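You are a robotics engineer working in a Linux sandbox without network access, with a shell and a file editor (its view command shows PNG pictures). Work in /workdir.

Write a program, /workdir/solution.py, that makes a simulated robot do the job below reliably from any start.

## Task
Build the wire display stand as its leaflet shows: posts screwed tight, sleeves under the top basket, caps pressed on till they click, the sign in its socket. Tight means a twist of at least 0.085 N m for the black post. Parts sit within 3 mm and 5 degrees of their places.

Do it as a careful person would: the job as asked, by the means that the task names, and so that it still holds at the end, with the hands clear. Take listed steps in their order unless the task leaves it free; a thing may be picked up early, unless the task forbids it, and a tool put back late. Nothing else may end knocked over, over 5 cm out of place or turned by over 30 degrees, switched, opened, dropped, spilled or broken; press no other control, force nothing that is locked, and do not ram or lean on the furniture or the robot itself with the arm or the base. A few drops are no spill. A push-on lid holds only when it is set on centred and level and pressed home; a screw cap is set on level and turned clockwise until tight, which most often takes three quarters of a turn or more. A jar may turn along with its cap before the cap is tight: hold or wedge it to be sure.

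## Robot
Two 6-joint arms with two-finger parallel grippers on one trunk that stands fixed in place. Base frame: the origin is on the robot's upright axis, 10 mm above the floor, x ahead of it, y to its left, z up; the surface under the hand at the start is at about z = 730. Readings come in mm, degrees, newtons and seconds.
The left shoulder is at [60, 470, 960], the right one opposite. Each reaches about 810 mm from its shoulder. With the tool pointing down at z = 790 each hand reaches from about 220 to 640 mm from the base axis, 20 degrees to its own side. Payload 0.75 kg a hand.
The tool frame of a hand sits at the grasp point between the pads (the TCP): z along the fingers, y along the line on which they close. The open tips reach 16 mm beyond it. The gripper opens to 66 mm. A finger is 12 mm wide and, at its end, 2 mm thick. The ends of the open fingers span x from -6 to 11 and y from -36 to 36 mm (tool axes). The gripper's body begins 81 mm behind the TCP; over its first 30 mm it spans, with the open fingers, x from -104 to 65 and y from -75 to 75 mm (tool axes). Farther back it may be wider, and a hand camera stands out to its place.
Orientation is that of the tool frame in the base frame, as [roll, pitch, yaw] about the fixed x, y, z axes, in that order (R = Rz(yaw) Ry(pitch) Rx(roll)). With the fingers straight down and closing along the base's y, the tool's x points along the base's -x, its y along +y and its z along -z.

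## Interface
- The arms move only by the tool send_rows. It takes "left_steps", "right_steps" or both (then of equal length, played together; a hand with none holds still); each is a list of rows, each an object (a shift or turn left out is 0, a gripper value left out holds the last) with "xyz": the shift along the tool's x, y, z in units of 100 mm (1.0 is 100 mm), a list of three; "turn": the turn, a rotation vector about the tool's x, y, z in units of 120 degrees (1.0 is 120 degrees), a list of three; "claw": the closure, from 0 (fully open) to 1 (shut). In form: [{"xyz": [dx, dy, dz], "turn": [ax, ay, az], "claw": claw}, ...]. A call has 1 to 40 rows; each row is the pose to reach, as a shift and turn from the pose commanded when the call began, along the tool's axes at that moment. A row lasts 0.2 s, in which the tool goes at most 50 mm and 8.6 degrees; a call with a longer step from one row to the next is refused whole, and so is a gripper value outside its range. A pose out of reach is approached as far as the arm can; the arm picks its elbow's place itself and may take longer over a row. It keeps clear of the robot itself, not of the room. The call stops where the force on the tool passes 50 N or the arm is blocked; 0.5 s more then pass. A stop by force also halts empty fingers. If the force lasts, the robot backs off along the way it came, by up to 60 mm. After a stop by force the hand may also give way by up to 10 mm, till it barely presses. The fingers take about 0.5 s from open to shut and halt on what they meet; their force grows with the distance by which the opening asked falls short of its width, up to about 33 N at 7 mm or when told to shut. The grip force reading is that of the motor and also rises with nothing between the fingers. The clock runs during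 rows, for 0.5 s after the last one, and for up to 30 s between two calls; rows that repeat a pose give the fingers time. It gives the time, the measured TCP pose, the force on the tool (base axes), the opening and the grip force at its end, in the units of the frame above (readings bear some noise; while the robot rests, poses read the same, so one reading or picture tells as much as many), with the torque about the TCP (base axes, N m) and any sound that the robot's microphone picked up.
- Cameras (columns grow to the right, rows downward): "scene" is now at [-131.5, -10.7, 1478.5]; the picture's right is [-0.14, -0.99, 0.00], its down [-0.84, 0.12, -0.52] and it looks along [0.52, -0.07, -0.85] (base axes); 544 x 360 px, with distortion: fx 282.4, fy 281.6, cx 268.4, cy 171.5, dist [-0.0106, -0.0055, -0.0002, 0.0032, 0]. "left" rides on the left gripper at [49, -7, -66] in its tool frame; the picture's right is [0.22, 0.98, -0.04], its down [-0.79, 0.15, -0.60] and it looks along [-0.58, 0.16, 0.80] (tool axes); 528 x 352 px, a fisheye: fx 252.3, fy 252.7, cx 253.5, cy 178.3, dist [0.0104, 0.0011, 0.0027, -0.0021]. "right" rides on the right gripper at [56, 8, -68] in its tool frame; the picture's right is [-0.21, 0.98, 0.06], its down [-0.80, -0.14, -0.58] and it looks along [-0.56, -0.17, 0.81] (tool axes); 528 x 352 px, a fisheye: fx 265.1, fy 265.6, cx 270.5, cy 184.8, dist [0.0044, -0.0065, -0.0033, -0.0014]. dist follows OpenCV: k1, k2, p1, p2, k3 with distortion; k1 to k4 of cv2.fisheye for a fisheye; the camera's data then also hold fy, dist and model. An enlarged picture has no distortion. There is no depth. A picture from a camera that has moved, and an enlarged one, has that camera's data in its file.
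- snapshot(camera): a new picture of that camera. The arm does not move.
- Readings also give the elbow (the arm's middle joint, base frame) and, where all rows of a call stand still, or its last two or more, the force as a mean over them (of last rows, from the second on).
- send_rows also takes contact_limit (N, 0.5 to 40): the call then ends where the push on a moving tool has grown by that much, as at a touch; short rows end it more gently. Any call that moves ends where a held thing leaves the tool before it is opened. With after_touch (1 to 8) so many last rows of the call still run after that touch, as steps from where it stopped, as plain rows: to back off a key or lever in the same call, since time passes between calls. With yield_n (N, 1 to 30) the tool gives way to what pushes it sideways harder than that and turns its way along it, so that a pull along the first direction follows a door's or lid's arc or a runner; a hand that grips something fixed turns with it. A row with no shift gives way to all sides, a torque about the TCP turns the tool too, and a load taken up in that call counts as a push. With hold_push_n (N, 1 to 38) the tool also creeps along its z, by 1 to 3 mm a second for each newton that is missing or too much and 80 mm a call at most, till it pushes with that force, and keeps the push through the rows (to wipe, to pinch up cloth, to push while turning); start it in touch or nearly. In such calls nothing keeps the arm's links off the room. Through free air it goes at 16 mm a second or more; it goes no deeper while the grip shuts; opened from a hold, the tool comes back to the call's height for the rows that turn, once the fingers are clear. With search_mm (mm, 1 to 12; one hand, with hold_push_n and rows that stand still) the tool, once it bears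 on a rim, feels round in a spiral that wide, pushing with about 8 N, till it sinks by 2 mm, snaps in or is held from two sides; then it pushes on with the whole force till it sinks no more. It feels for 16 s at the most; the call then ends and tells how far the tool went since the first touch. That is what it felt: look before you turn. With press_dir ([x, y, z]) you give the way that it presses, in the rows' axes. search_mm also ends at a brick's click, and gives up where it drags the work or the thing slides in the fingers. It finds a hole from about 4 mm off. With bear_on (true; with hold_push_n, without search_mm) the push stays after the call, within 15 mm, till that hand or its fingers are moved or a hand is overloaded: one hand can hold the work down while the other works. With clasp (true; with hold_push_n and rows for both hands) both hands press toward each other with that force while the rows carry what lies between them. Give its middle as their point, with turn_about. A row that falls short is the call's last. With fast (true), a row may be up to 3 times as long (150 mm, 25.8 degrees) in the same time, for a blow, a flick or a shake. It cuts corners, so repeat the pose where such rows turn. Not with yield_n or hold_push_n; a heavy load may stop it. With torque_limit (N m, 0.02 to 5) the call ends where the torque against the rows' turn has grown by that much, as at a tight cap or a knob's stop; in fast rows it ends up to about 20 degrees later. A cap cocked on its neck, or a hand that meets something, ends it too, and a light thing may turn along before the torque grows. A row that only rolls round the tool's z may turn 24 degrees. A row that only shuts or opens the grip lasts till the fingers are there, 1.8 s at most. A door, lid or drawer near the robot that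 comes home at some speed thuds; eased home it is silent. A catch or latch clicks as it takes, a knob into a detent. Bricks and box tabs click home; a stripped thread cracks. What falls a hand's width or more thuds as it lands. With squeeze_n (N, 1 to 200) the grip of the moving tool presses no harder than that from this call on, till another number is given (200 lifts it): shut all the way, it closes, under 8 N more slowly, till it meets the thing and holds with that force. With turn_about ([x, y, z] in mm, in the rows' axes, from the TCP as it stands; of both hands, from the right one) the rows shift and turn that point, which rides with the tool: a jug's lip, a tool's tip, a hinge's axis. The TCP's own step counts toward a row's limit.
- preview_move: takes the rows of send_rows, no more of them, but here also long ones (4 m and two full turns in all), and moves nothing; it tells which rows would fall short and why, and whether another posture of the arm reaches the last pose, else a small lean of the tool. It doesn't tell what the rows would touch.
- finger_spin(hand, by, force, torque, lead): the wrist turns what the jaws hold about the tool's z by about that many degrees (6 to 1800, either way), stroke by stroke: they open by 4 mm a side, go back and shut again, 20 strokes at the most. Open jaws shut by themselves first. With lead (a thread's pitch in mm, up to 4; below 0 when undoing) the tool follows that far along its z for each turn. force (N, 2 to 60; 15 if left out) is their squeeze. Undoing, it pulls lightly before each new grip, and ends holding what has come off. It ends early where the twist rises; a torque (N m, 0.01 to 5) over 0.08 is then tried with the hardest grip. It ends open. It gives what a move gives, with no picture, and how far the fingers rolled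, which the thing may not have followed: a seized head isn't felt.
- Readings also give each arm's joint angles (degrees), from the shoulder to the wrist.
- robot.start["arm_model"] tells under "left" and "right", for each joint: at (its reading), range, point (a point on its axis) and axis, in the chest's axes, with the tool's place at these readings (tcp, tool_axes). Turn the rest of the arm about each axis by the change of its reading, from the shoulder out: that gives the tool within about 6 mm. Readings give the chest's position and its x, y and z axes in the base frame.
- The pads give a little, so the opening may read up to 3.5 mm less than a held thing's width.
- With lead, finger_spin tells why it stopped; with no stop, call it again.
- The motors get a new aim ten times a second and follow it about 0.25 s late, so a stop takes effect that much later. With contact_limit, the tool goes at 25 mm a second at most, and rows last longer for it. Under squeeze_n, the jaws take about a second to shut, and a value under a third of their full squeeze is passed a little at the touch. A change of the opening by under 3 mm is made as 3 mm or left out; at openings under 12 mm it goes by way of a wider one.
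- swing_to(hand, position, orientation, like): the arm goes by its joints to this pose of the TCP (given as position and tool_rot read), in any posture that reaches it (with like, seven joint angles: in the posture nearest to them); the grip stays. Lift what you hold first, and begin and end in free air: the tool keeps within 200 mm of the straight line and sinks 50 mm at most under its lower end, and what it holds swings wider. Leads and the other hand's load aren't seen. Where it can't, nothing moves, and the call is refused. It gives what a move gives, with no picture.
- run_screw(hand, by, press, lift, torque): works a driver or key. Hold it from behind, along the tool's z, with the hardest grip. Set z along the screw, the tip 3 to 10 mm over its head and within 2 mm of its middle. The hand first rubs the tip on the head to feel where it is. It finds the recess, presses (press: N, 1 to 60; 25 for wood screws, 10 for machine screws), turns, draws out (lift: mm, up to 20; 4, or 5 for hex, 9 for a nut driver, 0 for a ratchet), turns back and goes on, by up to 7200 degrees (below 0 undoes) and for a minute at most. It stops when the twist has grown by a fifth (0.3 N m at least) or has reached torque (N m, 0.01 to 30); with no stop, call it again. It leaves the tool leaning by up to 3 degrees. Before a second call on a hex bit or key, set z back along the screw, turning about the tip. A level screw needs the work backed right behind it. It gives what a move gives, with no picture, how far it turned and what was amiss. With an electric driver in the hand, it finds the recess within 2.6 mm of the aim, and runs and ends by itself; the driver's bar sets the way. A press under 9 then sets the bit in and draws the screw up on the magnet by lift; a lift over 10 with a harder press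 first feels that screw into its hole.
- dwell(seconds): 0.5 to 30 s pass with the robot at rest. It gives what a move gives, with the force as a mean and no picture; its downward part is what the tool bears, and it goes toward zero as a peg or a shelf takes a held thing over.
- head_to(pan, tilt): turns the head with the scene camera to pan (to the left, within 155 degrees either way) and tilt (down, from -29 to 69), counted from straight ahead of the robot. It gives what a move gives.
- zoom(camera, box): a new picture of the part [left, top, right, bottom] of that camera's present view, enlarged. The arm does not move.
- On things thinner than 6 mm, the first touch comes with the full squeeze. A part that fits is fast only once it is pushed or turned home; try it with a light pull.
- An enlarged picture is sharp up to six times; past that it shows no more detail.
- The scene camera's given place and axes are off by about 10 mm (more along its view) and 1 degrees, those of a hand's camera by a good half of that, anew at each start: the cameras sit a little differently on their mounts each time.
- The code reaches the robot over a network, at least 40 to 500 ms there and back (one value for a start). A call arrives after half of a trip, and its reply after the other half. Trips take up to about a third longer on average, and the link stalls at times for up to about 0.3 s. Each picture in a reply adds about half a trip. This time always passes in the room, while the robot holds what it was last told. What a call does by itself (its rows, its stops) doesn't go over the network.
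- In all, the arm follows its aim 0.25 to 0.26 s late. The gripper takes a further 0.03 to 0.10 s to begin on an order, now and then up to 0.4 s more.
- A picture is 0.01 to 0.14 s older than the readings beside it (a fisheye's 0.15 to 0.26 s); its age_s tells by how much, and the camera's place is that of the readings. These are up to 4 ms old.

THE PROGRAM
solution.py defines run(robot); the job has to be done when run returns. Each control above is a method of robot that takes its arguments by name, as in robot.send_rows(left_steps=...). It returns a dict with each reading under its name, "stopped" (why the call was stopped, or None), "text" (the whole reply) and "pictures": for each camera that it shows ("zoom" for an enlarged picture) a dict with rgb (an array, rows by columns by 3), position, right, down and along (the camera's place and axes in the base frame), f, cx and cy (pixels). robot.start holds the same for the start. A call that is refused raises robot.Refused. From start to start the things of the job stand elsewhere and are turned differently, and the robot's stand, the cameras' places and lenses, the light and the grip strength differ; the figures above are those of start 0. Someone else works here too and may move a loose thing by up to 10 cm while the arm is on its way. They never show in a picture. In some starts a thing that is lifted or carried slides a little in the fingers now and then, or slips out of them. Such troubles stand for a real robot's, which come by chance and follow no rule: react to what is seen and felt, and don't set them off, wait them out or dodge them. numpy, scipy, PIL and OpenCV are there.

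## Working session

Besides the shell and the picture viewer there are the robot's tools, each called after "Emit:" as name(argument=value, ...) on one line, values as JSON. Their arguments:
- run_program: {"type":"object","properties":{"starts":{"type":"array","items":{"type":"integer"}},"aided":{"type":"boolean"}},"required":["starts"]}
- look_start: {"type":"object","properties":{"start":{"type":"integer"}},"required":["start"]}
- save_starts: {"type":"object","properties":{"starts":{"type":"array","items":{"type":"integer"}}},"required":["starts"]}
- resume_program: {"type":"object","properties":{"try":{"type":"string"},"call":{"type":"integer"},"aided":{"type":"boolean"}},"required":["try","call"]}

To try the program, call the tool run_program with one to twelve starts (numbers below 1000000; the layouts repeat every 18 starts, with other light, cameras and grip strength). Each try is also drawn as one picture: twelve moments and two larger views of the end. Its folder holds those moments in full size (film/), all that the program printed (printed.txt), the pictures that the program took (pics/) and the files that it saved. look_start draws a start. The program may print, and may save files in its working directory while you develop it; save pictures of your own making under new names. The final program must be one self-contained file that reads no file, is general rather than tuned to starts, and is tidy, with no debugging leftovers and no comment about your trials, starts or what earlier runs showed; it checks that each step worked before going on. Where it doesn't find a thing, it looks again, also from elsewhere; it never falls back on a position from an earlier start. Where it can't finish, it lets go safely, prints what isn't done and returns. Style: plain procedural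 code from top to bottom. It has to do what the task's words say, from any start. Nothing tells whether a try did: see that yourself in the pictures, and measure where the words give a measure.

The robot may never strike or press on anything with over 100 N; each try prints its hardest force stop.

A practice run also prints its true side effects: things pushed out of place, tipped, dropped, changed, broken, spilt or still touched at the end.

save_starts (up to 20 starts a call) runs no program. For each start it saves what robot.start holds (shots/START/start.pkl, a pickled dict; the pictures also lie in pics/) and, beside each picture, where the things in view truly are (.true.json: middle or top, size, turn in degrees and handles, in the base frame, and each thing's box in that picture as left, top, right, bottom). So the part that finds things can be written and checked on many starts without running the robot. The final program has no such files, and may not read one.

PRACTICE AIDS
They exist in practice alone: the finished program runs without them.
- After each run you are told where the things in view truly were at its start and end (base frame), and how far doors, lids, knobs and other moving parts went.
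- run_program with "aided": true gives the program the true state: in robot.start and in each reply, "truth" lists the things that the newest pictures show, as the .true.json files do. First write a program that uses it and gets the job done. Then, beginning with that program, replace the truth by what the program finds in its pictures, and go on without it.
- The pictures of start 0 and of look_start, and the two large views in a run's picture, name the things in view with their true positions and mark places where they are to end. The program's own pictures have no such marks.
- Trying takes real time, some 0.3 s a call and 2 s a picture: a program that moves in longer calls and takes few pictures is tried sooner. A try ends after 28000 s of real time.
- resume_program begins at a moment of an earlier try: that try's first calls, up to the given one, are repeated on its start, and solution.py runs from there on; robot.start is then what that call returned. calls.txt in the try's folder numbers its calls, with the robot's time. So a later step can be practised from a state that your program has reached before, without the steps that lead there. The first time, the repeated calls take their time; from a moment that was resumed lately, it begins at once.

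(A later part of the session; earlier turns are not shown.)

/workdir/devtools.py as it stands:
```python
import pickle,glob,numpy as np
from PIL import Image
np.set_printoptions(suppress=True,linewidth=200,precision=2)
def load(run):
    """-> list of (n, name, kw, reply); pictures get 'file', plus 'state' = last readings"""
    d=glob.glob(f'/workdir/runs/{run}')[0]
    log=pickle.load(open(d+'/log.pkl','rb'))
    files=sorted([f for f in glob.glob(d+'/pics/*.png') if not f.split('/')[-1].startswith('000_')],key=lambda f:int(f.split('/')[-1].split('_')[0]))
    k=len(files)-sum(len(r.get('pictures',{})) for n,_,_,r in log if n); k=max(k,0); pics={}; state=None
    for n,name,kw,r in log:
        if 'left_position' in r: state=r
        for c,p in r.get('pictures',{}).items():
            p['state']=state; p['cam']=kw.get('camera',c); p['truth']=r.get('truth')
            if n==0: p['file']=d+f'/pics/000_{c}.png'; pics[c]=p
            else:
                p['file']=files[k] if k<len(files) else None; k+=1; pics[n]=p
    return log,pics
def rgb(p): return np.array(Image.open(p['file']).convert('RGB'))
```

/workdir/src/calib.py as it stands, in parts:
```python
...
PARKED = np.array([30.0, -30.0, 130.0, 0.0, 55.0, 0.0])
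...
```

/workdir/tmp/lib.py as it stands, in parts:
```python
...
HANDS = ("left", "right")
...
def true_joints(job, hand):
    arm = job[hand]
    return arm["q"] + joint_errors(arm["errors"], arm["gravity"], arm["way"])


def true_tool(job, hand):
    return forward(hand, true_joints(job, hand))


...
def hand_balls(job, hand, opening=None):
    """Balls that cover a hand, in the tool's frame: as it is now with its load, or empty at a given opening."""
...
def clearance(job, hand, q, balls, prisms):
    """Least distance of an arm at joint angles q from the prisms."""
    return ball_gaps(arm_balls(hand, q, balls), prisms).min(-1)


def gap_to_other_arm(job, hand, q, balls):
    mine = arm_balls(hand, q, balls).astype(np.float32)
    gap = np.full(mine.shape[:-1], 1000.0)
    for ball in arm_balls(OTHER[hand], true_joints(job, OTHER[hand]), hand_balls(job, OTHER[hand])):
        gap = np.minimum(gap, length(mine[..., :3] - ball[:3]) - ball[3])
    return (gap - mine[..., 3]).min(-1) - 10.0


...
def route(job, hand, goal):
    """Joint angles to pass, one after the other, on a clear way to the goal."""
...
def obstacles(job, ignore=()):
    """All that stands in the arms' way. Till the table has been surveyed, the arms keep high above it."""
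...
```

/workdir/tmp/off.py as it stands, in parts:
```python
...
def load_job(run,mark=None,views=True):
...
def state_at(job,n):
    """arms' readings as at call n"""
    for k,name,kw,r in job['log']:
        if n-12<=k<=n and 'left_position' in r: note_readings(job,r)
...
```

```bash
cd /workdir && cat src/calib.py
```

```text
# ---------------------------------------------------------------- looking

CLEAR_SIGHT = unit([-0.37, 0.0, 0.93])      # from the camera, in the tool's axes: past the fingertips
PARKED = np.array([30.0, -30.0, 130.0, 0.0, 55.0, 0.0])


def park(job, hand):
    """Draw an arm back from the table, rolling the hand if its load needs the room."""
    now = true_joints(job, hand)
    if np.abs(now - PARKED)[:5].max() > 8:
        q = PARKED + np.outer(np.arange(-120, 121, 30), np.eye(6)[5])
        room = np.minimum(free_room(job, hand, q, hand_balls(job, hand), obstacles(job)), 60)
        ahead = arm_balls(hand, q, hand_balls(job, hand))[..., 0].max(-1) * bool(job[hand]["load"])
        travel(job, hand, q[np.argmax(room - np.abs(q[:, 5]) / 10 - ahead / 10)])


def viewpoints(job, hand, target, distances, rolls=(0,), margin=22.0, ignore=()):
    """Joint angles from which a hand's camera has the target in clear sight, and the camera's places there."""
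    heading, tilt, roll, distance = grid(np.arange(-60, 61, 15), np.arange(-20, 61, 10), rolls, distances).T
    rots = tool_rot(bearing(hand, target) + heading, tilt, roll)
    cameras = target - distance[:, None] * (rots @ CLEAR_SIGHT)
    q = joints_for(hand, pose(rots, cameras - rots @ job[hand]["mount"][:3, 3]))
    good = np.abs(q[:, 4]) > 12
    q, cameras = q[good], cameras[good]
    good = free_room(job, hand, q, hand_balls(job, hand), obstacles(job)) > margin
    if job["surveyed"]:
        sight = target + unit(cameras - target)[:, None] * np.arange(30.0, min(distances), 8.0)[:, None]
        seen = good & (ball_gaps(np.insert(sight, 3, 0.0, axis=-1), obstacles(job, ignore)).min(-1) > 8)
        good = seen if seen.any() else good
    return q[good], cameras[good]


def variety(job, shape):
    """Extra costs by chance, so that a step that is tried again goes another way."""
    return min(job["attempt"], 2) * job["chance"].uniform(size=shape)


def askance_cost(cameras, things):
    """How much a sign among these things shows only its edge to cameras at these places."""
    return sum(10 * np.maximum(0.6 - np.abs(unit(apply(inverse(thing["pose"]), cameras) - 50 * UP)[:, 1]), 0)
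               for thing in things if thing["kind"] == "sign")


def face(job, hand, target, distances=(200, 250, 300, 360, 440), avoid=(), things=()):
    """Turn a hand's camera on a point, from steeply above if it can, and from elsewhere than the places to avoid."""
    q, cameras = viewpoints(job, hand, target, distances, (-60, 0, 60), ignore=things)
    if not len(q):
        raise Trouble("the %s hand finds no place to look from" % hand)
    cost = length(cameras - target) / 100 - 4 * unit(cameras - target)[:, 2] + length(q - true_joints(job, hand)) / 120
    cost += askance_cost(cameras, things) + variety(job, len(q))
    for place in avoid:
        cost += 4 * np.exp(-length(unit(cameras - target) - unit(place - target)) ** 2 / 0.15)
    travel(job, hand, q[np.argmin(cost)])
    return cameras[np.argmin(cost)]


def search_shelf(pic, rods, frames, hidden, blurs):
    """Among guessed poses (in the camera's frame) and their offspring, the one that lays the rods best on dark lines."""
    chance = np.random.default_rng(1)
    seen = (hidden == 0).astype(np.float32)
    dark = np.clip(0.9 - tints(pic).max(-1), 0, 1) * seen
    for blur in blurs:
        points = points_along(rods[(rods[:, 6] > 1.5) | (blur < 4)], max(12.0, 2.2 * blur))
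        sigma = blur * pic["f"] / np.median(length(frames[:, :3, 3]))
        fine, wide = (cv2.GaussianBlur(dark, (0, 0), s) / (cv2.GaussianBlur(seen, (0, 0), s) + 1e-3) for s in (sigma, 3 * sigma))
        lines = (fine - wide) * seen
        scores = np.concatenate([sample(lines, project(pic, apply(some, points[:, :3])), 0) @ (points[:, 3] * points[:, 4])
                                 for some in np.array_split(frames, 1 + len(frames) // 2000)])
        best = frames[np.argsort(-scores)[:40]]
        parents = np.repeat(best, 30, axis=0)
        noise = chance.normal(size=(len(parents), 7)) * blur
        frames = np.vstack([best, shift(0.5 * noise[:, :3] + 1.5 * noise[:, 3:4] * unit(parents[:, :3, 3]))
                            @ parents @ pose(rot_of(noise[:, 4:] * [0.3, 0.3, 0.35]))])
    return best[0]


def fit_shelf(job, pic, kind, frame, reaches=(5, 3, 2, 1.5, 1.5), hidden=None, freedom=1.0):
    doubt = doubt_of((5 * freedom, 5 * freedom, 5), (20, 20, 20 * freedom))
    return fit_shape(pic, tints(pic).max(-1), shape_of(job, kind), frame, doubt, reaches, hidden)


def shelves_in(job, pic):
    """Search a whole picture for the two wire shelves and tell the base from the basket."""
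    x, y, yaw = grid(np.arange(340, 740, 9), np.arange(-330, 330, 9), np.arange(-180, 0, 7.5)).T
    guesses = inverse(pic["pose"]) @ pose(rot_z(yaw), np.stack([x, y, np.full_like(x, job["table"] + 9)], -1))
    hidden, found = cv2.dilate(pic["hidden"], disc(10)), []
    for _ in range(2):
        frame = search_shelf(pic, rods_of(job, "basket"), guesses, hidden, (7, 6, 5, 4, 3, 2.5, 2, 1.5))
        found.append({"basket": fit_shelf(job, pic, "basket", frame),
                      "base": fit_shelf(job, pic, "base", frame @ shift(-UP * SHELF_HEIGHT * job["scale"]))})
        corners = project(pic, apply(frame, np.vstack([CORNERS * 1.1, CORNERS * 1.1 + 24 * UP])))
        cv2.fillConvexPoly(hidden, cv2.convexHull(corners.astype(np.int32)), 255)
    pairs = [{"base": first["base"], "basket": second["basket"]} for first, second in (found, found[::-1])]
    return max(pairs, key=lambda pair: pair["base"]["share"] + pair["basket"]["share"])


# ---------------------------------------------------------------- finding out how arms and cameras truly stand
#
# The unknowns are, for each arm, 18 joint errors and its camera's turn and shift; then the kit's scale,
# the table's height, and x, y and yaw of the base and of the basket.

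ARM_DOUBT = np.array([1.5, 1.5, 1.5, 3, 3, 3, 0.001, 0.1, 0.1, 0.3, 0.3, 0.3] + [0.08] * 6 + [0.6] * 3 + [5.0] * 3)
FIRST_DOUBT = np.concatenate([ARM_DOUBT, ARM_DOUBT, [0.03, 12.0], np.full(6, 200.0)])
FIRST_UNKNOWN = {"left": 0, "right": 24, "scale": 48, "table": 49, "base": 50, "basket": 53}


def use_unknowns(job, unknowns):
    job.update(unknowns=unknowns, scale=unknowns[FIRST_UNKNOWN["scale"]], table=unknowns[FIRST_UNKNOWN["table"]])
    for hand in HANDS:
        own = unknowns[FIRST_UNKNOWN[hand]:][:24]
        job[hand].update(errors=own[:18], mount=job[hand]["told_mount"] @ pose(rot_of(own[18:21]), own[21:]))
    for kind in ("base", "basket"):
        x, y, yaw = unknowns[FIRST_UNKNOWN[kind]:][:3]
        job[kind]["pose"] = pose(rot_z(yaw), [x, y, job["table"]])


def sighting_slopes(job, hand, kind, q, gravity, way):
    """The camera's pose, and how each unknown turns and shifts a shelf's seen pose against its supposed one."""
    tool, points, axes = chain(hand, q + joint_errors(job[hand]["errors"], gravity, way))
    camera, place = tool @ job[hand]["mount"], job[kind]["pose"][:3, 3]
    by_joint = np.hstack([axes, np.radians(np.cross(axes, place - points))]).T
    own_axes = camera[:3, :3]
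    slopes = np.zeros((6, len(FIRST_DOUBT)))
    slopes[:, FIRST_UNKNOWN[hand]:][:, :24] = np.hstack([
        by_joint, by_joint * gravity, by_joint * way,
        np.vstack([own_axes, np.radians(np.cross(own_axes.T, place - camera[:3, 3])).T]),
        np.vstack([np.zeros((3, 3)), own_axes])])
    slopes[3:, FIRST_UNKNOWN["scale"]] = (place - camera[:3, 3]) / job["scale"]
    slopes[5, FIRST_UNKNOWN["table"]] = -1.0
    slopes[[3, 4, 2], FIRST_UNKNOWN[kind] + np.arange(3)] = -1.0
    return camera, slopes


def solve_unknowns(job, first_guess, sightings):
    """Fit the unknowns to all sightings of the shelves. Returns their covariance."""
    for loose in (100.0, 30.0, 10.0, 5.0, 4.0, 4.0):
        normal = np.diag(FIRST_DOUBT ** -2.0)
        pull = normal @ (job["unknowns"] - first_guess)
        for pic, kind, fit, scale in sightings:
            camera, slopes = sighting_slopes(job, pic["hand"], kind, pic["q"], pic["gravity"], pic["way"])
            seen = camera @ pose(fit["pose"][:3, :3], fit["pose"][:3, 3] * job["scale"] / scale)
            error = np.roll(pose_gap(seen, job[kind]["pose"]), 3)
            to_world = np.kron(np.eye(2), seen[:3, :3])
            doubt = 4 * np.linalg.inv(fit["told"] + 1e-4 * np.eye(6)) + doubt_of(0.08, 0.35)
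            weight = to_world @ np.linalg.inv(doubt * (9 if pic.get("model") == "fisheye" else 1)) @ to_world.T
            fit["error"] = error  #dev
            weight /= 1 + error @ weight @ error / loose ** 2
            normal += slopes.T @ weight @ slopes
            pull += slopes.T @ weight @ error
        use_unknowns(job, job["unknowns"] - np.linalg.solve(normal, pull))
    return np.linalg.inv(normal)


def find_shelves(job):
    """Look over the table till base and basket are both found. Returns those first sightings."""
    places, lead = [], None
    for hand, y in (("left", 40), ("left", -90), ("left", 160), ("right", 0), ("right", 120), ("right", -140)):
        park(job, OTHER[hand])
        places.append(face(job, hand, np.array([520.0, lead or y, job["table"]]), (380, 430, 480), places))
        pic = take_picture(job, hand)
        job["views"].append(pic)
        fits = shelves_in(job, pic)
        note(job, "shelves", [(round(fit["share"], 2), int(fit["count"])) for fit in fits.values()])  #dev
        good = [fit for fit in fits.values() if fit["share"] > 0.62 and fit["count"] > 120]
        lead = (pic["pose"] @ good[0]["pose"])[1, 3] if good else None
        if len(good) == 2:
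            for kind, fit in fits.items():
                if yaw_of(pic["pose"] @ fit["pose"]) > 0:
                    fit.update(fit_shelf(job, pic, kind, fit["pose"] @ pose(rot_z(180.0))))
                seen = pic["pose"] @ fit["pose"]
                job["unknowns"][FIRST_UNKNOWN[kind]:][:3] = seen[0, 3], seen[1, 3], yaw_of(seen)
            use_unknowns(job, job["unknowns"])
            return [(pic, kind, fit, job["scale"]) for kind, fit in fits.items()]
    raise Trouble("the base and the basket are not to be seen")


def calibrate(job):
    """Look at the shelves from the poses that are least well known, till both arms' errors are found."""
    for hand in HANDS:
        swing(job, hand, PARKED)
    sightings = find_shelves(job)
    first_guess = job["unknowns"].copy()
    doubt = solve_unknowns(job, first_guess, sightings)
    chance = job["chance"]
    for hand in HANDS:
        park(job, OTHER[hand])
        good_views = 0
        for view in range(20):
            kind = ("basket", "base")[view % 2]
            options = viewpoints(job, hand, job[kind]["pose"][:3, 3], (250, 290, 340, 390), np.arange(-120, 121, 40),
                                 45.0 if good_views < 4 else 22.0)[0]
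            options = chance.permutation(options[np.abs(options[:, 3]) < 70])[:40]
            if not len(options):
                continue
            slopes = np.array([sighting_slopes(job, hand, kind, q, gravity_torques(hand, q), np.sign(q - job[hand]["q"]))[1]
                               for q in options]) / np.array([0.15] * 3 + [0.5] * 3)[:, None]
            gains = np.linalg.slogdet(np.eye(6) + slopes @ doubt @ np.swapaxes(slopes, 1, 2))[1]
            travel(job, hand, options[np.argmax(gains)])
            job["views"].append(take_picture(job, hand))
            pic = take_picture(job, hand, outer_points(job, job[kind]), 135 if good_views < 3 else 100)
            before = len(sightings)
            for shelf in ("base", "basket"):
                slopes = sighting_slopes(job, hand, shelf, pic["q"], pic["gravity"], pic["way"])[1]
                spread = 2 * slopes @ doubt @ slopes.T + doubt_of(0.3, 1.5)
                noise = chance.multivariate_normal(np.zeros(6), spread, 3000)
                frame = job[shelf]["pose"]
                guesses = inverse(pic["pose"]) @ pose(rot_of(noise[:, :3]) @ frame[:3, :3], frame[:3, 3] + noise[:, 3:])
                blurs = (6, 5, 4, 3, 2, 1.5) if np.trace(spread[3:, 3:]) > 50 else (2.5, 1.5)
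                fit = fit_shelf(job, pic, shelf, search_shelf(pic, rods_of(job, shelf), guesses, pic["hidden"], blurs))
                if fit["share"] > 0.7 and fit["count"] > 250:
                    sightings.append((pic, shelf, fit, job["scale"]))
            doubt = solve_unknowns(job, first_guess, sightings)
            good_views += len(sightings) > before
            if good_views == 10:
                break
        errors = np.array([fit["error"] for pic, _, fit, _ in sightings if pic["hand"] == hand and not pic.get("model")])  #dev
        note(job, "cal", hand, view + 1, len(errors), np.sqrt(np.mean(errors ** 2, 0)), job[hand]["errors"][:6])  #dev
        if good_views < 6:
            raise Trouble("the %s camera does not see the shelves well enough" % hand)
```

```bash
cd /workdir && ls runs/043_start92 runs/043_start92/film | head -40; cat tmp/off.py; cat tmp/ed.py; cat mk.py; cat exp/main.py
```

```text
runs/043_start92:
calls.txt
extra.pkl
film
film.png
log.pkl
notes.txt
pics
printed.txt
solution.py

runs/043_start92/film:
00_0s.png
01_47s.png
02_95s.png
03_182s.png
04_292s.png
05_448s.png
06_657s.png
07_808s.png
08_997s.png
09_1291s.png
10_1587s.png
11_1908s.png
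import os; os.environ['OMP_NUM_THREADS']='1'
import sys,pickle,zlib,glob,time,json
sys.path.insert(0,'/workdir')
import devtools, lib
from lib import *
from PIL import Image
np.set_printoptions(suppress=True,linewidth=200,precision=2,legacy='1.25')
lib.note=lambda job,*a: print(*['%.2f'%w if isinstance(w,(float,np.floating)) else w for w in a]) if job.get('verbose',1) else None
def load_job(run,mark=None,views=True):
    d=glob.glob(f'/workdir/runs/{run}')[0]
    ex=pickle.load(open(d+'/extra.pkl','rb'))
    n,blob=ex['marks'][mark or list(ex['marks'])[-1]]
    job=pickle.loads(zlib.decompress(blob)); job['views']=[]; job['n']=n
    for h in HANDS: job[h]['lens']['rgb']=np.zeros(job[h]['lens']['shape'],np.uint8)
    log,files=devtools.load(run)
    job['log']=log; job['ex']=ex
    def pic(k):
        p=dict(ex['pics'][k]); p.setdefault('other arm',np.zeros((0,4))); p['rgb']=devtools.rgb(files[k]); return locate_camera(job,p)
    job['pic']=pic
    if views: job['views']=[pic(k) for k,p in ex['pics'].items() if p.get('model')=='fisheye' and k<=n]
    return job
def truths(job,upto=None):
    out=[]
    for n,name,kw,r in job['log']:
        if upto and n>upto: break
        for t in r.get('truth') or []:
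            if 'centre' in t and not any(o['name']==t['name'] and np.allclose(o['centre'],t['centre'],atol=3) for o in out): out.append(t)
    return out
def save(ims,cols=3,name='/workdir/tmp/s.png',w=None):
    ims=[np.dstack([i]*3) if i.ndim==2 else i for i in ims]
    ims=[np.clip(i*255,0,255).astype(np.uint8) if i.dtype!=np.uint8 else i for i in ims]
    if w: ims=[cv2.resize(i,(w,int(i.shape[0]*w/i.shape[1])),interpolation=cv2.INTER_AREA) for i in ims]
    h=max(i.shape[0] for i in ims); w=max(i.shape[1] for i in ims)
    W=np.zeros((h*((len(ims)+cols-1)//cols),w*cols,3),np.uint8)
    for j,i in enumerate(ims): W[j//cols*h:,j%cols*w:][:i.shape[0],:i.shape[1]]=i
    Image.fromarray(W).save(name)
def overlay(p,last=None):
    im=p['rgb'].copy()
    for px,good,sw in p.get('dbg',[])[-(last or 99):]:
        for q,g in zip(px,good): cv2.circle(im,(int(q[0]*8),int(q[1]*8)),8,(0,255,0) if g else (255,0,255),-1,shift=3)
    cv2.putText(im,'%d %s'%(p['n'],p['hand'][0]),(4,20),0,0.7,(255,255,0),2)
    return im
NAMES={'base':'stand base','basket':'top basket','sign':'price sign','post':'black post','sleeve':'tapered sleeve','cap':'post cap'}
def check(job,T):
    o={}
    for t in job['things']:
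        c=np.array([u['centre'][:2] for u in T if u['name']==NAMES[t['kind']]]); d=t['pose'][:2,3]-c; o.setdefault(t['kind'],[]).append(d[np.argmin(length(d))])
    return ' '.join('%s%s'%(k,np.round(length(np.array(v))).astype(int)) for k,v in o.items())
def draw_plan(job,k=0.55,extra=()):
    W,H=int(1200*k),int(540*k); im=np.full((H,W,3),255,np.uint8)
    px=lambda p:(int((660-p[1])*k),int((790-p[0])*k))
    for sy in (470,-470): cv2.circle(im,px((60,sy)),int(568*k),(0,200,0),1)
    cv2.polylines(im,[np.array([px(apply(job['corner'],p)) for p in ([600,0,0],[0,0,0],[0,1200,0])])],False,(0,0,255),1)
    def dp(p,col):
        cx,cy,c,s,hx,hy,r,b,t=p
        if hx==0: cv2.circle(im,px((cx,cy)),int(r*k),col,-1)
        else: cv2.polylines(im,[np.array([px((cx+c*hx*a-s*hy*b,cy+s*hx*a+c*hy*b)) for a,b in ((1,1),(1,-1),(-1,-1),(-1,1))])],True,col,1)
    for p in [q for f in job['fixtures'] for q in fixture_prisms(f)]: dp(p,(220,140,0))
    for t in job['things']:
        for p in thing_prisms(job,t['kind'],t['pose']): dp(p,{'cap':(255,0,0),'sleeve':(150,150,150),'sign':(255,0,0),'basket':(200,0,200)}.get(t['kind'],(0,0,0)))
    for kind,fr,col in extra:
        for p in thing_prisms(job,kind,fr): dp(p,col)
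    cv2.rectangle(im,(0,0),(W-1,H-1),(0,0,0),1)
    return im

def state_at(job,n):
    """arms' readings as at call n"""
    for k,name,kw,r in job['log']:
        if n-12<=k<=n and 'left_position' in r: note_readings(job,r)
def truth_at(job,n,w):
    return [ts for k,_,_,r in job['log'] if k<=n for ts in [[t for t in r.get('truth') or [] if w in t['name']]] if ts][-1]
def sub(f,a,b):
    f='/workdir/src/%s.py'%f; s=open(f).read(); assert s.count(a)==1,(f,s.count(a),a); open(f,'w').write(s.replace(a,b))
def func(f,name,new):
    """replace a top-level function (or delete it if new is empty)"""
    import re
    f='/workdir/src/%s.py'%f; s=open(f).read(); m=re.search(r'^def %s\(.*?(?=^\S|\Z)'%name,s[0:],re.S|re.M)
    a=s.index('def %s('%name); m=re.search(r'^[^\s]',s[a+4:],re.M) ; 
    rest=s[a:].split('\n'); k=1
    while k<len(rest) and (rest[k]=='' or rest[k][0] in ' \t'): k+=1
    tail='\n'.join(rest[k:]); new=new.strip('\n')
    open(f,'w').write((s[:a]+(new+'\n\n\n' if new else '')+tail).rstrip('\n')+'\n')
"""mk.py LAST [run:mark ...]  -> builds solution.py (dev) and prints the resume arguments"""
import sys,pickle,base64,subprocess,re
last=sys.argv[1]; R={}
for a in sys.argv[2:]:
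    run,m=a.split(':'); n,blob=pickle.load(open(f'runs/{run}/extra.pkl','rb'))['marks'][m]
    log=pickle.load(open(f'runs/{run}/log.pkl','rb')); r=[x[3] for x in log if x[0]<=n and 'left_position' in x[3]][-1]
    total=max(int(l.split()[0].rstrip('.:')) for l in open(f'runs/{run}/calls.txt') if re.match(r'\s*\d+',l))
    import zlib; j=pickle.loads(zlib.decompress(blob)); j.pop('inland',0); blob=zlib.compress(pickle.dumps(j))
    R[(r['t'],*r['left_position'],*r['right_position'])]=(m,base64.b64encode(blob).decode())
    print(run,'call',total-sum(x[0]>n and 'refused' not in x[3] for x in log))
open('tmp/cfg.py','w').write('\nLAST = %r\nRESUME = %r\n'%(last,R))
subprocess.run(['./build.sh','tmp/cfg.py','exp/main.py']+['exp/x.py']*(last=='x'))


NAMES = ["cal", "survey", "check", "place", "park", "uncover", "base", "layout"] + ["%s%d" % d for _, _, d in STEPS[8:]]
def trace(job):
    import sys
    note(job, "TROUBLE", " > ".join(f.name for f in traceback.extract_tb(sys.exc_info()[2])[1:]), traceback.format_exc().splitlines()[-1][:200])
    job["troubles"] = job.get("troubles", 0) + 1
    if job["troubles"] > 7: raise RuntimeError("too many troubles")
def leaflet(job):
    target = np.array([770.0, job["base"]["pose"][1, 3], job["table"] + 150]); park(job, "right")
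    q, cams = viewpoints(job, "left", target, (330, 380, 430), (-30, 0, 30))
    travel(job, "left", q[np.argmin(unit(cams - target)[:, 0] + length(cams - target) / 2000)])
    note(job, "leaflet", take_picture(job, "left", around(shift(target), 10, 230, 140))["n"])
def run(robot):
    first = 0
    if RESUME:
        key = min(RESUME, key=lambda k: abs(k[0] - robot.start["t"]) + np.abs(np.array(k[1:]) - (list(robot.start["left_position"]) + list(robot.start["right_position"]))).sum())
        name, blob = RESUME[key]
        job = thaw(robot, base64.b64decode(blob)); note_readings(job, robot.start); job["troubles"] = 0
        first = NAMES.index(name.split("-")[-1]) + ("-" not in name)
    else:
        job = new_job(robot)
        if carry_out(job, STEPS[:2]): return
        first = 2
    if LAST == 'x': return experiment(job)
    undone = carry_out(job, STEPS[first:NAMES.index(LAST) + 1])
    succeeds(job, draw_back)
    print("undone: " + undone[0][0] if undone else "DONE", job["unsure"])
```

```bash
cd /workdir && cat src/survey.py
```

```text
# ---------------------------------------------------------------- finding the parts

CELL = 3.0
PLAN = np.stack(np.meshgrid(np.arange(240, 870, CELL), np.arange(-620, 620, CELL), indexing="ij"), -1)
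BLUE, GREY, RED, DARK = range(4)
BOARD_TOP = 4.0
HOLDER_TOP = 33.0


def colour_masks(pic):
    if "masks" not in pic:
        red, green, blue = np.moveaxis(np.log(tints(pic)), -1, 0)
        pic["masks"] = np.uint8(255) * np.stack([(np.abs(red - blue) < 0.13) & (np.abs(green) < 0.5),
                                 (red - blue > 0.16) & (red - blue < 0.58) & (green > -0.45),
                                 (red - 1.5 * green + 0.5 * blue > 0.4) & (red > -0.3), green < -0.8], -1)
    return pic["masks"]


def plan_view(job, views, height, in_front=(), aslant=False):
    """For each cell of the plan at this height, the share of the views that show each colour there."""
    points = np.insert(PLAN, 2, job["table"] + height, axis=-1).astype(np.float32)
    total, weights = 0.0, 0.0
    for pic in views:
        pixels, sight = pixels_of(pic, points), pic["pose"][:3, 3] - points
        past_side_table = apply(inverse(job["corner"]), points + sight * (160 - height) / sight[..., 2:])[..., 1] > -20
        weight = (sample(covered_by(job, pic, in_front), pixels, 255) == 0) * past_side_table * (300 / length(sight)) ** 2
        weight *= 2 * unit(sight)[..., 0] ** 2 if aslant else 1
        total, weights = total + sample(colour_masks(pic), pixels) * weight[..., None], weights + weight
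    return (total / 255 / (weights[..., None] + 0.2)).astype(np.float32)


def on_plan(layer, points):
    return sample(layer.astype(np.float32), (points[..., 1::-1] - PLAN[0, 0, ::-1]) / CELL, 0)


def blurred(layer, radius):
    kernel = disc(radius / CELL).astype(np.float32)
    return cv2.filter2D(layer.astype(np.float32), -1, kernel / kernel.sum())


def patches(mask):
    labels, count = ndimage.label(mask)
    return sorted((labels == label + 1 for label in range(count)), key=np.sum, reverse=True)


def peaks(score, least, apart):
    """The places where a score is highest, best first."""
    found, score = [], score * (PLAN[..., 0] < 790)
    while score.max() > least and len(found) < 8:
        gaps = length(PLAN - PLAN[np.unravel_index(score.argmax(), score.shape)])
        weight = np.maximum(score - 0.7 * score.max(), 0) * (gaps < 10)
        found.append(np.tensordot(weight, PLAN, 2) / weight.sum())
        PEAKS.append(round(float(score.max()), 2))  #dev
        score = score * (gaps > apart)
    return found
PEAKS = []  #dev


def map_table(job, views):
    """Find the blue top, and its corner at the front on the right."""
    blue = ndimage.binary_opening(plan_view(job, views, 0)[..., BLUE] > 0.4)
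    cells = PLAN[blue & patches(ndimage.binary_dilation(blue, iterations=2))[0]]
    hull = cv2.convexHull(cells.astype(np.float32))[:, 0]
    turns = rot_z(np.arange(-10, 10.1, 0.25))[:, :2, :2]
    turn = turns[np.argmax(((hull - cells.mean(0)) @ turns).min(1) @ [2, 1])]
    job["corner"] = pose(rot_z(yaw_of(turn)), np.append(turn @ (hull @ turn).min(0), 0))


def inland(job):
    """How far each cell of the plan lies from the table's front and right edges."""
    return ((PLAN - job["corner"][:2, 3]) @ job["corner"][:2, :2]).min(-1)


def find_bars(job, layer, half, beside, least):
    """Frames on the table whose x axes run along narrow bars in a layer, with nothing at the given distances beside them."""
    cells, yaws = PLAN[layer > max(1.5 * least, np.sort(layer, axis=None)[-700])], np.arange(-180, 0, 3.0)
    if not len(cells):
        return []
    frames = pose(rot_z(yaws), np.insert(cells, 2, job["table"], axis=1)[:, None])
    along, *aside = (on_plan(layer, apply(frames, grid(np.linspace(-half, half, 16), ys, (0,)) * job["scale"])).mean(-1)
                     for ys in ((-1.5, 1.5), -np.array(beside), beside))
    score = along - 1.5 * np.maximum(*aside)
    found = []
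    while score.max() > least and len(found) < 5:
        PEAKS.append(round(float(score.max()), 2))  #dev
        found.append(frames[np.unravel_index(score.argmax(), score.shape)])
        score[length(cells - found[-1][:2, 3]) < 70] = 0
    return found


def find_signs(job, views):
    band = plan_view(job, views, BOARD_TOP + (BAND_FOOT + SIGN_TOP) / 2 * job["scale"], aslant=True)[..., RED]
    large = ndimage.binary_opening(plan_view(job, views, 10)[..., RED] > 0.3, disc(15 / CELL))
    band *= (inland(job) > -30) & (blurred(large, 60) < 0.01)
    return [shift(BOARD_TOP * UP) @ frame for frame in find_bars(job, band, 45, (14, 22), 0.1)]


def find_lying_posts(job, views):
    dark = blurred(plan_view(job, views, 10)[..., DARK], 4) * (inland(job) > 0)
    return [frame @ pose(rot_y(89.0), np.array([-POST_LENGTH / 2, 0, 8]) * job["scale"]) for frame in find_bars(job, dark, 72, (17, 24), 0.15)]


def find_posts(job, views):
    dark = [plan_view(job, views, BOARD_TOP + height * job["scale"])[..., DARK] for height in (RING_TOP, POST_LENGTH - 5)]
    score = blurred(np.minimum(*dark), 4) - 0.7 * blurred(dark[1], 24) - blurred(plan_view(job, views, HOLDER_TOP)[..., BLUE], 18)
    return [shift([*place, job["table"] + BOARD_TOP]) for place in peaks(score * (inland(job) > 15), 0.25, 35)]


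def find_small_parts(job, views, kind):
    colour, height = {"cap": (RED, 10), "sleeve": (GREY, 11)}[kind]
    layer = plan_view(job, views, height, in_state(things_of(job, "sign"), "loose"))
    blob = blurred(layer[..., colour], 10)
    ring = on_plan(blurred(layer[..., colour], 5), PLAN + circle(27, 0)[:24, None, None, :2])
    surround = 1.5 * ndimage.grey_opening(blob, footprint=disc(24 / CELL)) + np.minimum(ring[:12], ring[12:]).max(0) + ring.mean(0)
    score = blob - surround / 2 - blurred(layer[..., BLUE], 7)
    return [shift([*place, job["table"] + BOARD_TOP / 2]) for place in peaks(score * (inland(job) > -8), 0.22, 24)]


def likeness(job, views, thing):
    """How well a supposed thing's outline shows in the nearest pictures, and where they put it."""
    middle = outer_points(job, thing).mean(0)
    views = sorted(views, key=lambda pic: length(pic["pose"][:3, 3] - middle) + 4.0 * sample(pic["hidden"], pixels_of(pic, middle), 255))
    fits = [measure(job, pic, thing, doubt_of(2, (3, 3, 1.5))) for pic in views[:5]]
    shares = np.array([fit["share"] * (fit["count"] > 8) for fit in fits])
    best = np.argsort(shares)[-3:]
    return shares[best].mean(), pose(thing["pose"][:3, :3], np.median([fits[i]["pose"][:3, 3] for i in best], axis=0))


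def find_kind(job, views, kind, known, ruled_out):
    """Likeness and pose of the things of one kind that the views show, the surest first."""
    if kind in ("sleeve", "cap"):
        frames = find_small_parts(job, views, kind)
    else:
        frames = {"sign": find_signs, "post": find_posts}[kind](job, views)
    if kind == "post" and job["begun"]:
        frames += find_lying_posts(job, views)
    checked = [likeness(job, views, {"kind": kind, "pose": frame, "state": "loose"}) for frame in known + frames]
    note(job, "found", kind, PEAKS, np.array([one[0] for one in checked]))  #dev
    PEAKS.clear()  #dev
    found = [(0.0, frame) for frame in ruled_out]
    for rank in sorted(range(len(checked)), key=lambda rank: 0.03 * max(rank - len(known), -2) - checked[rank][0]):
        share, frame = checked[rank]
        if share > (0.15 if job["begun"] else 0.3) and all(length(frame[:2, 3] - other[:2, 3]) > 18 for _, other in found):
            found.append((share, frame))
    return found[len(ruled_out):]


def map_fixtures(job, views):
    """Make obstacles of all else on the table: the posts' holder, the board with the sign's blocks, the leaflet.

    Once the work has begun, the known ones are only followed to where they may have been pushed.
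    """
    taken = (plan_view(job, views, 0)[..., BLUE] < 0.08) & (inland(job) > 0)
    seen = []
    for patch in patches(ndimage.binary_opening(taken, disc(20 / CELL))):
        centre, size, yaw = cv2.minAreaRect(PLAN[patch].astype(np.float32))
        frame = pose(rot_z(yaw + 90 * (size[0] > size[1])), [*centre, job["table"]])
        riders = {thing["kind"]: thing for thing in in_state(job["things"], "loose") if on_plan(patch, thing["pose"][:3, 3]) > 0.5}
        top = HOLDER_TOP if "post" in riders else BOARD_TOP if "sign" in riders else 120 if centre[0] > 720 else 70
        seen.append({"pose": frame, "state": "loose", "boxes": [(np.eye(4), np.sort(size) / 2 + CELL * (top != HOLDER_TOP), top)]})
        if top == BOARD_TOP and not job["begun"]:
            job["board"] = seen[-1]
            job["board"]["boxes"].append((inverse(frame) @ riders["sign"]["pose"], (32, 11), 17))
    if not job["begun"]:
        job["fixtures"] = seen
    for fixture in job["fixtures"]:
        for other in seen:
            gap = pose_gap(other["pose"], fixture["pose"])
            if 8 < length(gap[:2]) + abs(wrap(gap[5], 180)) < 140 and np.abs(other["boxes"][0][1] - fixture["boxes"][0][1]).max() < 11:
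                fixture["pose"] = shift(gap[:3]) @ fixture["pose"] @ pose(rot_z(wrap(gap[5], 180)))
                note(job, "fixture moved", fixture["boxes"][0][1:], gap)  #dev


def look_over(job, places, cameras):
    """Take a whole picture of each place on the table, with the nearer hand and from a new side."""
    views = []
    for hand in ("right", "left"):
        park(job, OTHER[hand])
        set_grip(job, hand, FULL_OPENING)
        for place in places:
            if (place[1] > job["middle"]) == (hand == "left"):
                cameras.append(face(job, hand, np.append(place, job["table"]), avoid=cameras[len(views)::len(places)]))
                views.append(take_picture(job, hand))
    return views


def places_to_see(job):
    edge, middle = job["corner"][1, 3], job["middle"]
    return np.vstack([grid((350, 520, 680), (edge + 60, edge + 200)), grid((420, 600), (middle + 150, middle + 260))])


def read_views(job, views, ruled_out):
    """Give the loose and the lost parts the places at which the views show them."""
    for kind in WANTED:
        parts = in_state(things_of(job, kind), "loose", "lost")
        known = [part["pose"] for part in in_state(parts, "loose")]
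        built_in = [part["pose"] for part in in_state(things_of(job, kind), "placed", "seated", "fitted")]
        for part in parts:
            part["state"] = "lost"
        for part, (share, frame) in zip(parts, find_kind(job, views, kind, known, built_in + ruled_out.get(kind, [])) if parts else ()):
            part.update(pose=frame, state="loose", doubt=doubt_of(0.3, 1.0), likeness=share)
    map_fixtures(job, views)


def survey(job):
    """Find all the parts, and the side of the basket on which its socket sits."""
    job["middle"] = job["base"]["pose"][1, 3]
    views, cameras = [locate_camera(job, pic) for pic in job["views"]], []
    map_table(job, views)
    places = places_to_see(job)
    for _ in range(3):
        views += look_over(job, places, cameras)
        map_table(job, views)
        read_views(job, views, {})
        if not in_state(job["things"], "lost") and any(fixture is job.get("board") for fixture in job["fixtures"]):
            break
    else:
        raise Trouble("not all the parts are to be seen")
    sides = job["basket"]["pose"] @ pose(rot_z(np.array([0.0, 180.0])))
    dark = blurred(plan_view(job, views, 20)[..., DARK], 4)
    darkness = on_plan(dark, apply(sides, (SOCKET + grid((-8, 0, 8), (2,), (0,))) * job["scale"])).mean(-1)
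    note(job, "socket", darkness)  #dev
    job["basket"]["pose"] = sides[np.argmax(darkness)]
    job.update(surveyed=True, begun=True, views=[])
```

View /workdir/runs/043_start92/film.png

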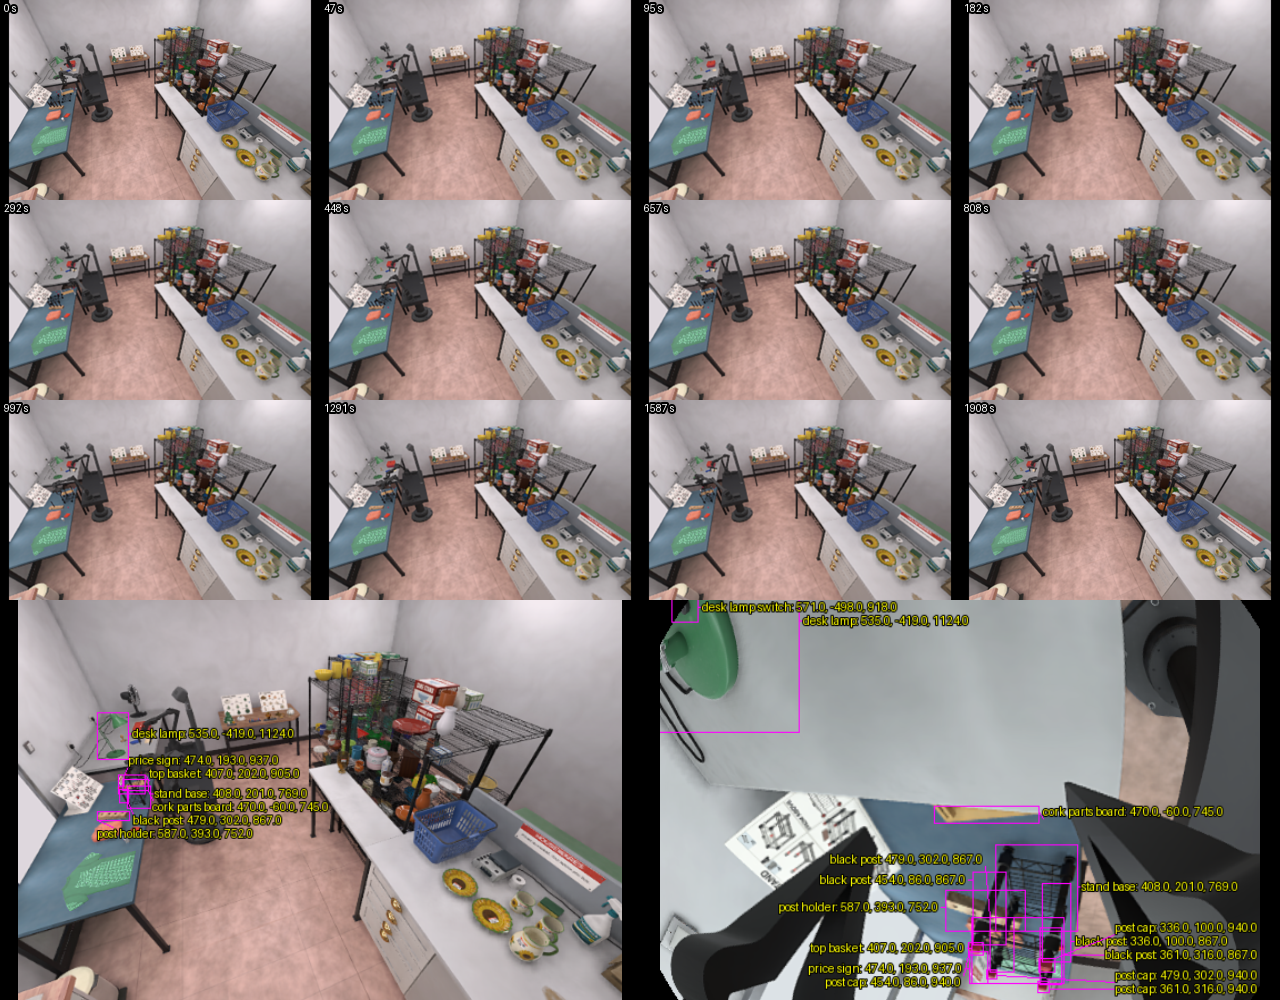

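```bash
cd /workdir/tmp && cat s1.py; cat w4.py; cat t7.py; cat ../both.sh; grep -h TROUBLE ../runs/043_start9[0789]/notes.txt | cut -c1-200
```

```text
from off import *
import re
part=int(sys.argv[1]); rng=np.random.default_rng(0); R={}
def tp(job,n,name,z):
    t=[t for k,_,_,r in job['log'] if k<=n for t in r.get('truth') or [] if t['name']==name][-1]
    return pose(rot_z(t['turn'] if 'turn' in t else t['yaw']),[*t['centre'][:2],z]),t['centre'][2]
for s in list(range(90,102))[part::2]:
    job=load_job('043_start%d'%s,'park',False)
    for l in open('../runs/043_start%d/notes.txt'%s):
        m=re.match(r'(\d+) shelf (base|basket) ([\d.]+)',l)
        if not m or int(m[1])>520 or int(m[1])<job['n']: continue
        n,kind=int(m[1]),m[2]; pic=job['pic'](n)
        T={'base':tp(job,n,'stand base',job['table'])[0],'basket':tp(job,n,'top basket',job['table']+41.2*job['scale'])[0]}
        other='basket' if kind=='base' else 'base'
        def pert(f,mm,dg): return f@pose(rot_z(rng.normal()*dg),[*rng.normal(size=2)*mm,0])
        prior=pert(T[kind],12,6); job[other]['pose']=pert(T[other],*((8,4) if kind=='base' else (1,0.3)))
        out=[]; t0=time.time()
        g=search_level(pic,rods_of(job,kind),inverse(pic['pose'])@prior,48,27,pic['hidden']); dt=time.time()-t0
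        for name,cnt,fr,reaches in (('a',1,0.15,(3,2,1.5,1.5)),('b',4,0.15,(3,2,1.5,1.5)),('c',4,0.3,(2,1.5,1.5,1.5))):
            fit=max((fit_shelf(job,pic,kind,f,reaches,pic['hidden'],fr) for f in g[:cnt]),key=lambda f:f['share'])
            e=pose_gap(pic['pose']@fit['pose'],T[kind]); ok=length(e[:3])<7 and length(e[3:])<2.5
            R.setdefault(name,[]).append((ok,fit['share'])); out.append('%s%.2f'%('+' if ok else '-',fit['share']))
        if '-' in ''.join(out) or float(m[3])<.45: print(s,n,kind,m[3],*out,e,round(dt,1))
for k,v in R.items(): v=np.array(v); print(k,len(v),v[:,0].sum(),np.percentile(v[:,1],(0,10,50)))
from off import *
J=pickle.load(open('tmp/jobs.pkl','rb')); ims=[]
def d(p): return '%s%.0f/%d'%(p['hand'][0],p['cost'],180-tilt_of(p.get('tool',p.get('grasp'))))
for s,job in J.items():
    if str(s) not in sys.argv: continue
    H=[f for f in job['fixtures'] if f['boxes'][0][2]==33][0]; H['boxes'][0][1][:]-=3
    if s==8:
        T=shift([1,34,0])@H['pose']@pose(rot_z(-15))@inverse(H['pose'])
        for p in things_of(job,'post')+[H]: p['pose']=T@p['pose']
    t0=time.time(); ok=choose_work_place(job); t1=time.time()
    if not ok: print(s,'none'); continue
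    P=obstacles(job,things_of(job,'base','basket','sleeve','cap')); o=[job['work'][:2,3].round(),yaw_of(job['work']).round()]; ex=[]; b0=job['base']['pose']
    for k in range(8):
        p=plan_slide(job,P); e=p['path'][-1]; o+=[d(p),'(%.0f %.0f n%d)'%(yaw_of(e),off_work_place(job,e),len(p['walk'])/13)]; job['base']['pose']=e; ex.append(('base',e,(0,160,160) if k%2 else (0,0,255)))
        if off_work_place(job,e)<6: break
    print(s,*o,'%.0fs %.0fs'%(t1-t0,time.time()-t1),flush=True); job['base']['pose']=b0; job['basket']['pose']=shift([2000,0,0])
    ims.append(draw_plan(job,0.42,ex)[:,110:-60]); ims[-1]=cv2.putText(ims[-1].copy(),str(s),(4,20),0,0.7,(0,0,0),2)
save(ims,5,'/workdir/tmp/s%s.png'%(sys.argv+[''])[1])
from off import *
J=pickle.load(open('tmp/jobs.pkl','rb')); ims=[]
def d(p):
    if not np.isfinite(p['cost']): return '--'
    return '%s%s%.0f/%d'%(p['hand'][0],'>' if p.get('giver') is not None else '',p['cost'],180-tilt_of(p['tool']))
def load(h,tool,fr): return '%.1f'%gravity_torques(h,joints_for(h,tool),.38,(inverse(tool)@fr)[:3,3])[1]
for s,job in J.items():
    if len(sys.argv)>1 and str(s) not in sys.argv: continue
    t0=time.time(); old=[(t,t['pose']) for t in job['things']]; o=[]; ex=[]
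    try:
        assert choose_work_place(job); f=job['work']; o=[f[:2,3].round(),yaw_of(f).round(),tilt_of(f).round(1)]; ex=[('base',f,(0,160,160))]
        sg=things_of(job,'sign')[0]; P=later_obstacles(job,'sign',job['things']); B=job['basket']
        o+=['sign',d(plan_fetch(job,sg,seat_costs(job,'sign'),P,True))]
        p=plan_parking(job); o+=['park',d(p),load(p['hand'],p['tool'],B['pose']),load(p['hand'],p['spot']@inverse(B['pose'])@p['tool'],p['spot'])]
        job['parking']=inverse(job['base']['pose'])@p['spot']; B['pose']=p['spot']; B['state']='placed'; ex.append(('basket',f@job['parking'],(120,120,255)))
        p=plan_slide(job,obstacles(job,things_of(job,'base','basket','sleeve','cap'))); o+=['slide',d(p)]
        swept=[one for fr in p['path'][::2] for one in thing_prisms(job,'basket',fr)]
        for phase in (0,1):
            for kind in ('sleeve','cap'):
                if phase: o.append(kind)
                for part,k,c in pairings(job,kind,range(4)):
                    inway=ball_gaps(placed_balls(part['pose'],thing_balls(job,kind)),swept).min()<8
                    inway|=least_costs(job,kind,part['pose'],later_obstacles(job,kind,[part])).min()>7+least_costs(job,kind,part['pose'],obstacles(job,[part])).min()
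                    if (c>1.5*RELAY_COST if phase else inway):
                        p=plan_relay(job,part,seat_costs(job,kind,k),swept*(1-phase)); o.append('%.0f%s:%s'%(c,'*'*(1-phase),d(p)))
                        if p['cost']<(c if phase else np.inf): part['pose']=p['spot']; ex.append((kind,p['spot'],(0,0,255) if kind=='sleeve' else (255,150,0)))
                    elif phase: o.append('%.0f'%c)
            set_pose(job,job['base'],f)
        o+=['post']+['%.0f'%c for _,k,c in pairings(job,'post',[0,3,1,2][:len(things_of(job,'post'))])]
        p=plan_fetch(job,B,seat_costs(job,'basket'),later_obstacles(job,'basket')); o+=['basket',d(p),load(p['hand'],p['tool'],B['pose'])]
    except (Trouble,AssertionError) as e: o.append(str(e))
    print(s,*o,'%.0fs'%(time.time()-t0),flush=True)
    for t,q in old: t['pose']=q
    ims.append(draw_plan(job,0.3,ex)); cv2.putText(ims[-1],str(s),(4,20),0,0.7,(0,0,0),2)
save(ims,5,'/workdir/tmp/s%s.png'%(sys.argv+[''])[1])
(python tmp/$1 0 1 2 3 4 5 6 7 8 > tmp/o1.txt 2>&1 & python tmp/$1 9 10 11 12 13 14 15 16 17 > tmp/o2.txt 2>&1; wait); cat tmp/o1.txt tmp/o2.txt
python -c "
from PIL import Image; import numpy as np
Image.fromarray(np.vstack([np.array(Image.open('tmp/s%d.png'%k)) for k in (0,9)])).save('tmp/s.png')" 2>/dev/null
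1179 TROUBLE fit_part > press_home <run_path>.Trouble: the cap is not on its post
1351 TROUBLE fit_part > fetch > take > take_hold > close_in > come_above > travel > route <run_path>.Trouble: the left arm finds no clear way
1367 TROUBLE fit_part > fetch > take > take_hold > close_in > come_above > travel > route <run_path>.Trouble: the left arm finds no clear way
1383 TROUBLE fit_part > fetch > take > take_hold > close_in > come_above > travel > route <run_path>.Trouble: the left arm finds no clear way
1398 TROUBLE fit_part > fetch > take > take_hold > close_in > come_above > travel > route <run_path>.Trouble: the left arm finds no clear way
1427 TROUBLE fit_part > insert > come_above > travel > route <run_path>.Trouble: the left arm finds no clear way
1433 TROUBLE recover > draw_back > park > travel > swing <run_path>.Trouble: the left arm was stopped on its way: stopped (left hand): the force on the tool passed its limit at 59 N (the readings are 
1242 TROUBLE fit_part > fetch <run_path>.Trouble: the sign is not where it was
1444 TROUBLE recover > search_table <run_path>.Trouble: the sign is nowhere to be seen
1628 TROUBLE recover > search_table <run_path>.Trouble: the sign is nowhere to be seen
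1812 TROUBLE recover > search_table <run_path>.Trouble: the sign is nowhere to be seen
1889 TROUBLE recover > search_table > look_over > face > travel > route <run_path>.Trouble: the right arm finds no clear way
2092 TROUBLE recover > search_table <run_path>.Trouble: the sign is nowhere to be seen
23 TROUBLE calibrate > find_shelves <run_path>.Trouble: the base and the basket are not to be seen
196 TROUBLE park_basket > relay > take > rise > slide_to <run_path>.Trouble: the right hand was stopped
284 TROUBLE slide_base > drag_base <run_path>.Trouble: the base is not where it was slid to
968 TROUBLE fit_part > fetch > take > take_hold > close_in <run_path>.Trouble: the cap is not where it was
1185 TROUBLE recover > search_table <run_path>.Trouble: the sign is nowhere to be seen
1388 TROUBLE recover > search_table <run_path>.Trouble: the sign is nowhere to be seen
1542 TROUBLE recover > search_table > look_over > park > travel > route <run_path>.Trouble: the left arm finds no clear way
1747 TROUBLE recover > search_table <run_path>.Trouble: the sign is nowhere to be seen
788 TROUBLE fit_part > insert > see <run_path>.Trouble: the sleeve or the stand is not to be seen where it should be
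981 TROUBLE recover > search_table <run_path>.Trouble: the sleeve is nowhere to be seen
1004 TROUBLE recover > search_table > look_over > face > travel > route <run_path>.Trouble: the right arm finds no clear way
1088 TROUBLE recover > search_table > look_over > face > travel > route <run_path>.Trouble: the right arm finds no clear way
1233 TROUBLE recover > search_table > look_over > park > travel > route <run_path>.Trouble: the left arm finds no clear way
1433 TROUBLE recover > search_table <run_path>.Trouble: the sleeve is nowhere to be seen
```

```bash
cd /workdir/tmp && cat > r1.py <<'E'
from off import *
for run,n,hand in (('043_start99',1004,'right'),('043_start99',1233,'left'),('043_start98',1542,'left'),('043_start97',1889,'right')):
    job=load_job(run,None,False); state_at(job,n); job['surveyed']=False
    print(run,n,[true_joints(job,h).round() for h in HANDS],[true_tool(job,h)[:3,3].round() for h in HANDS], job['corner'][:2,3], job['table'])
    for h in HANDS: print(h,clearance(job,h,true_joints(job,h),hand_balls(job,h),obstacles(job)),gap_to_other_arm(job,h,true_joints(job,h),hand_balls(job,h)), clearance(job,h,PARKED,hand_balls(job,h),obstacles(job)))
    try: print(route(job,hand,PARKED))
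    except Trouble as e: print(e)
E
python r1.py
```

```text
043_start99 1004 [array([ 30., -30., 130.,   0.,  55.,  -1.]), array([ 49.,  24., 104.,  -8.,  60.,  21.])] [array([ 303.,  330., 1016.]), array([ 331., -192.,  828.])] [ 275.06 -264.6 ] 746.07815063458
left 88.414 389.6921889319095 88.52527
right -18.0 389.6921749423879 46.16382
the right arm finds no clear way
043_start99 1233 [array([ -40.,   55.,   71.,   73.,   60., -117.]), array([ 30., -30., 130.,   0.,  55., -30.])] [array([604., 713., 806.]), array([ 304., -329., 1017.])] [ 275.06 -264.6 ] 746.07815063458
left -40.0 850.4070320342581 88.52527
right 49.604576 850.4070491688034 46.16382
the left arm finds no clear way
043_start98 1542 [array([34., 53., 55., -8., 22., 70.]), array([ 30., -30., 130.,   0.,  55., -30.])] [array([660.,  84., 873.]), array([ 303., -329., 1016.])] [ 296.66 -447.47] 741.7736468403929
left -18.0 437.5597362777173 92.82977
right 65.23098 437.5597410632065 43.454575
the left arm finds no clear way
043_start97 1889 [array([ 30., -30., 130.,   0.,  55.,  -0.]), array([ 38.,  29.,  94., -21.,  29.,  96.])] [array([ 303.,  330., 1015.]), array([ 510., -166.,  852.])] [ 332.6  -291.66] 746.2900944097457
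left 86.6911 431.6405150661836 88.31329
right -18.0 431.64053369528864 55.848503
the right arm finds no clear way
```

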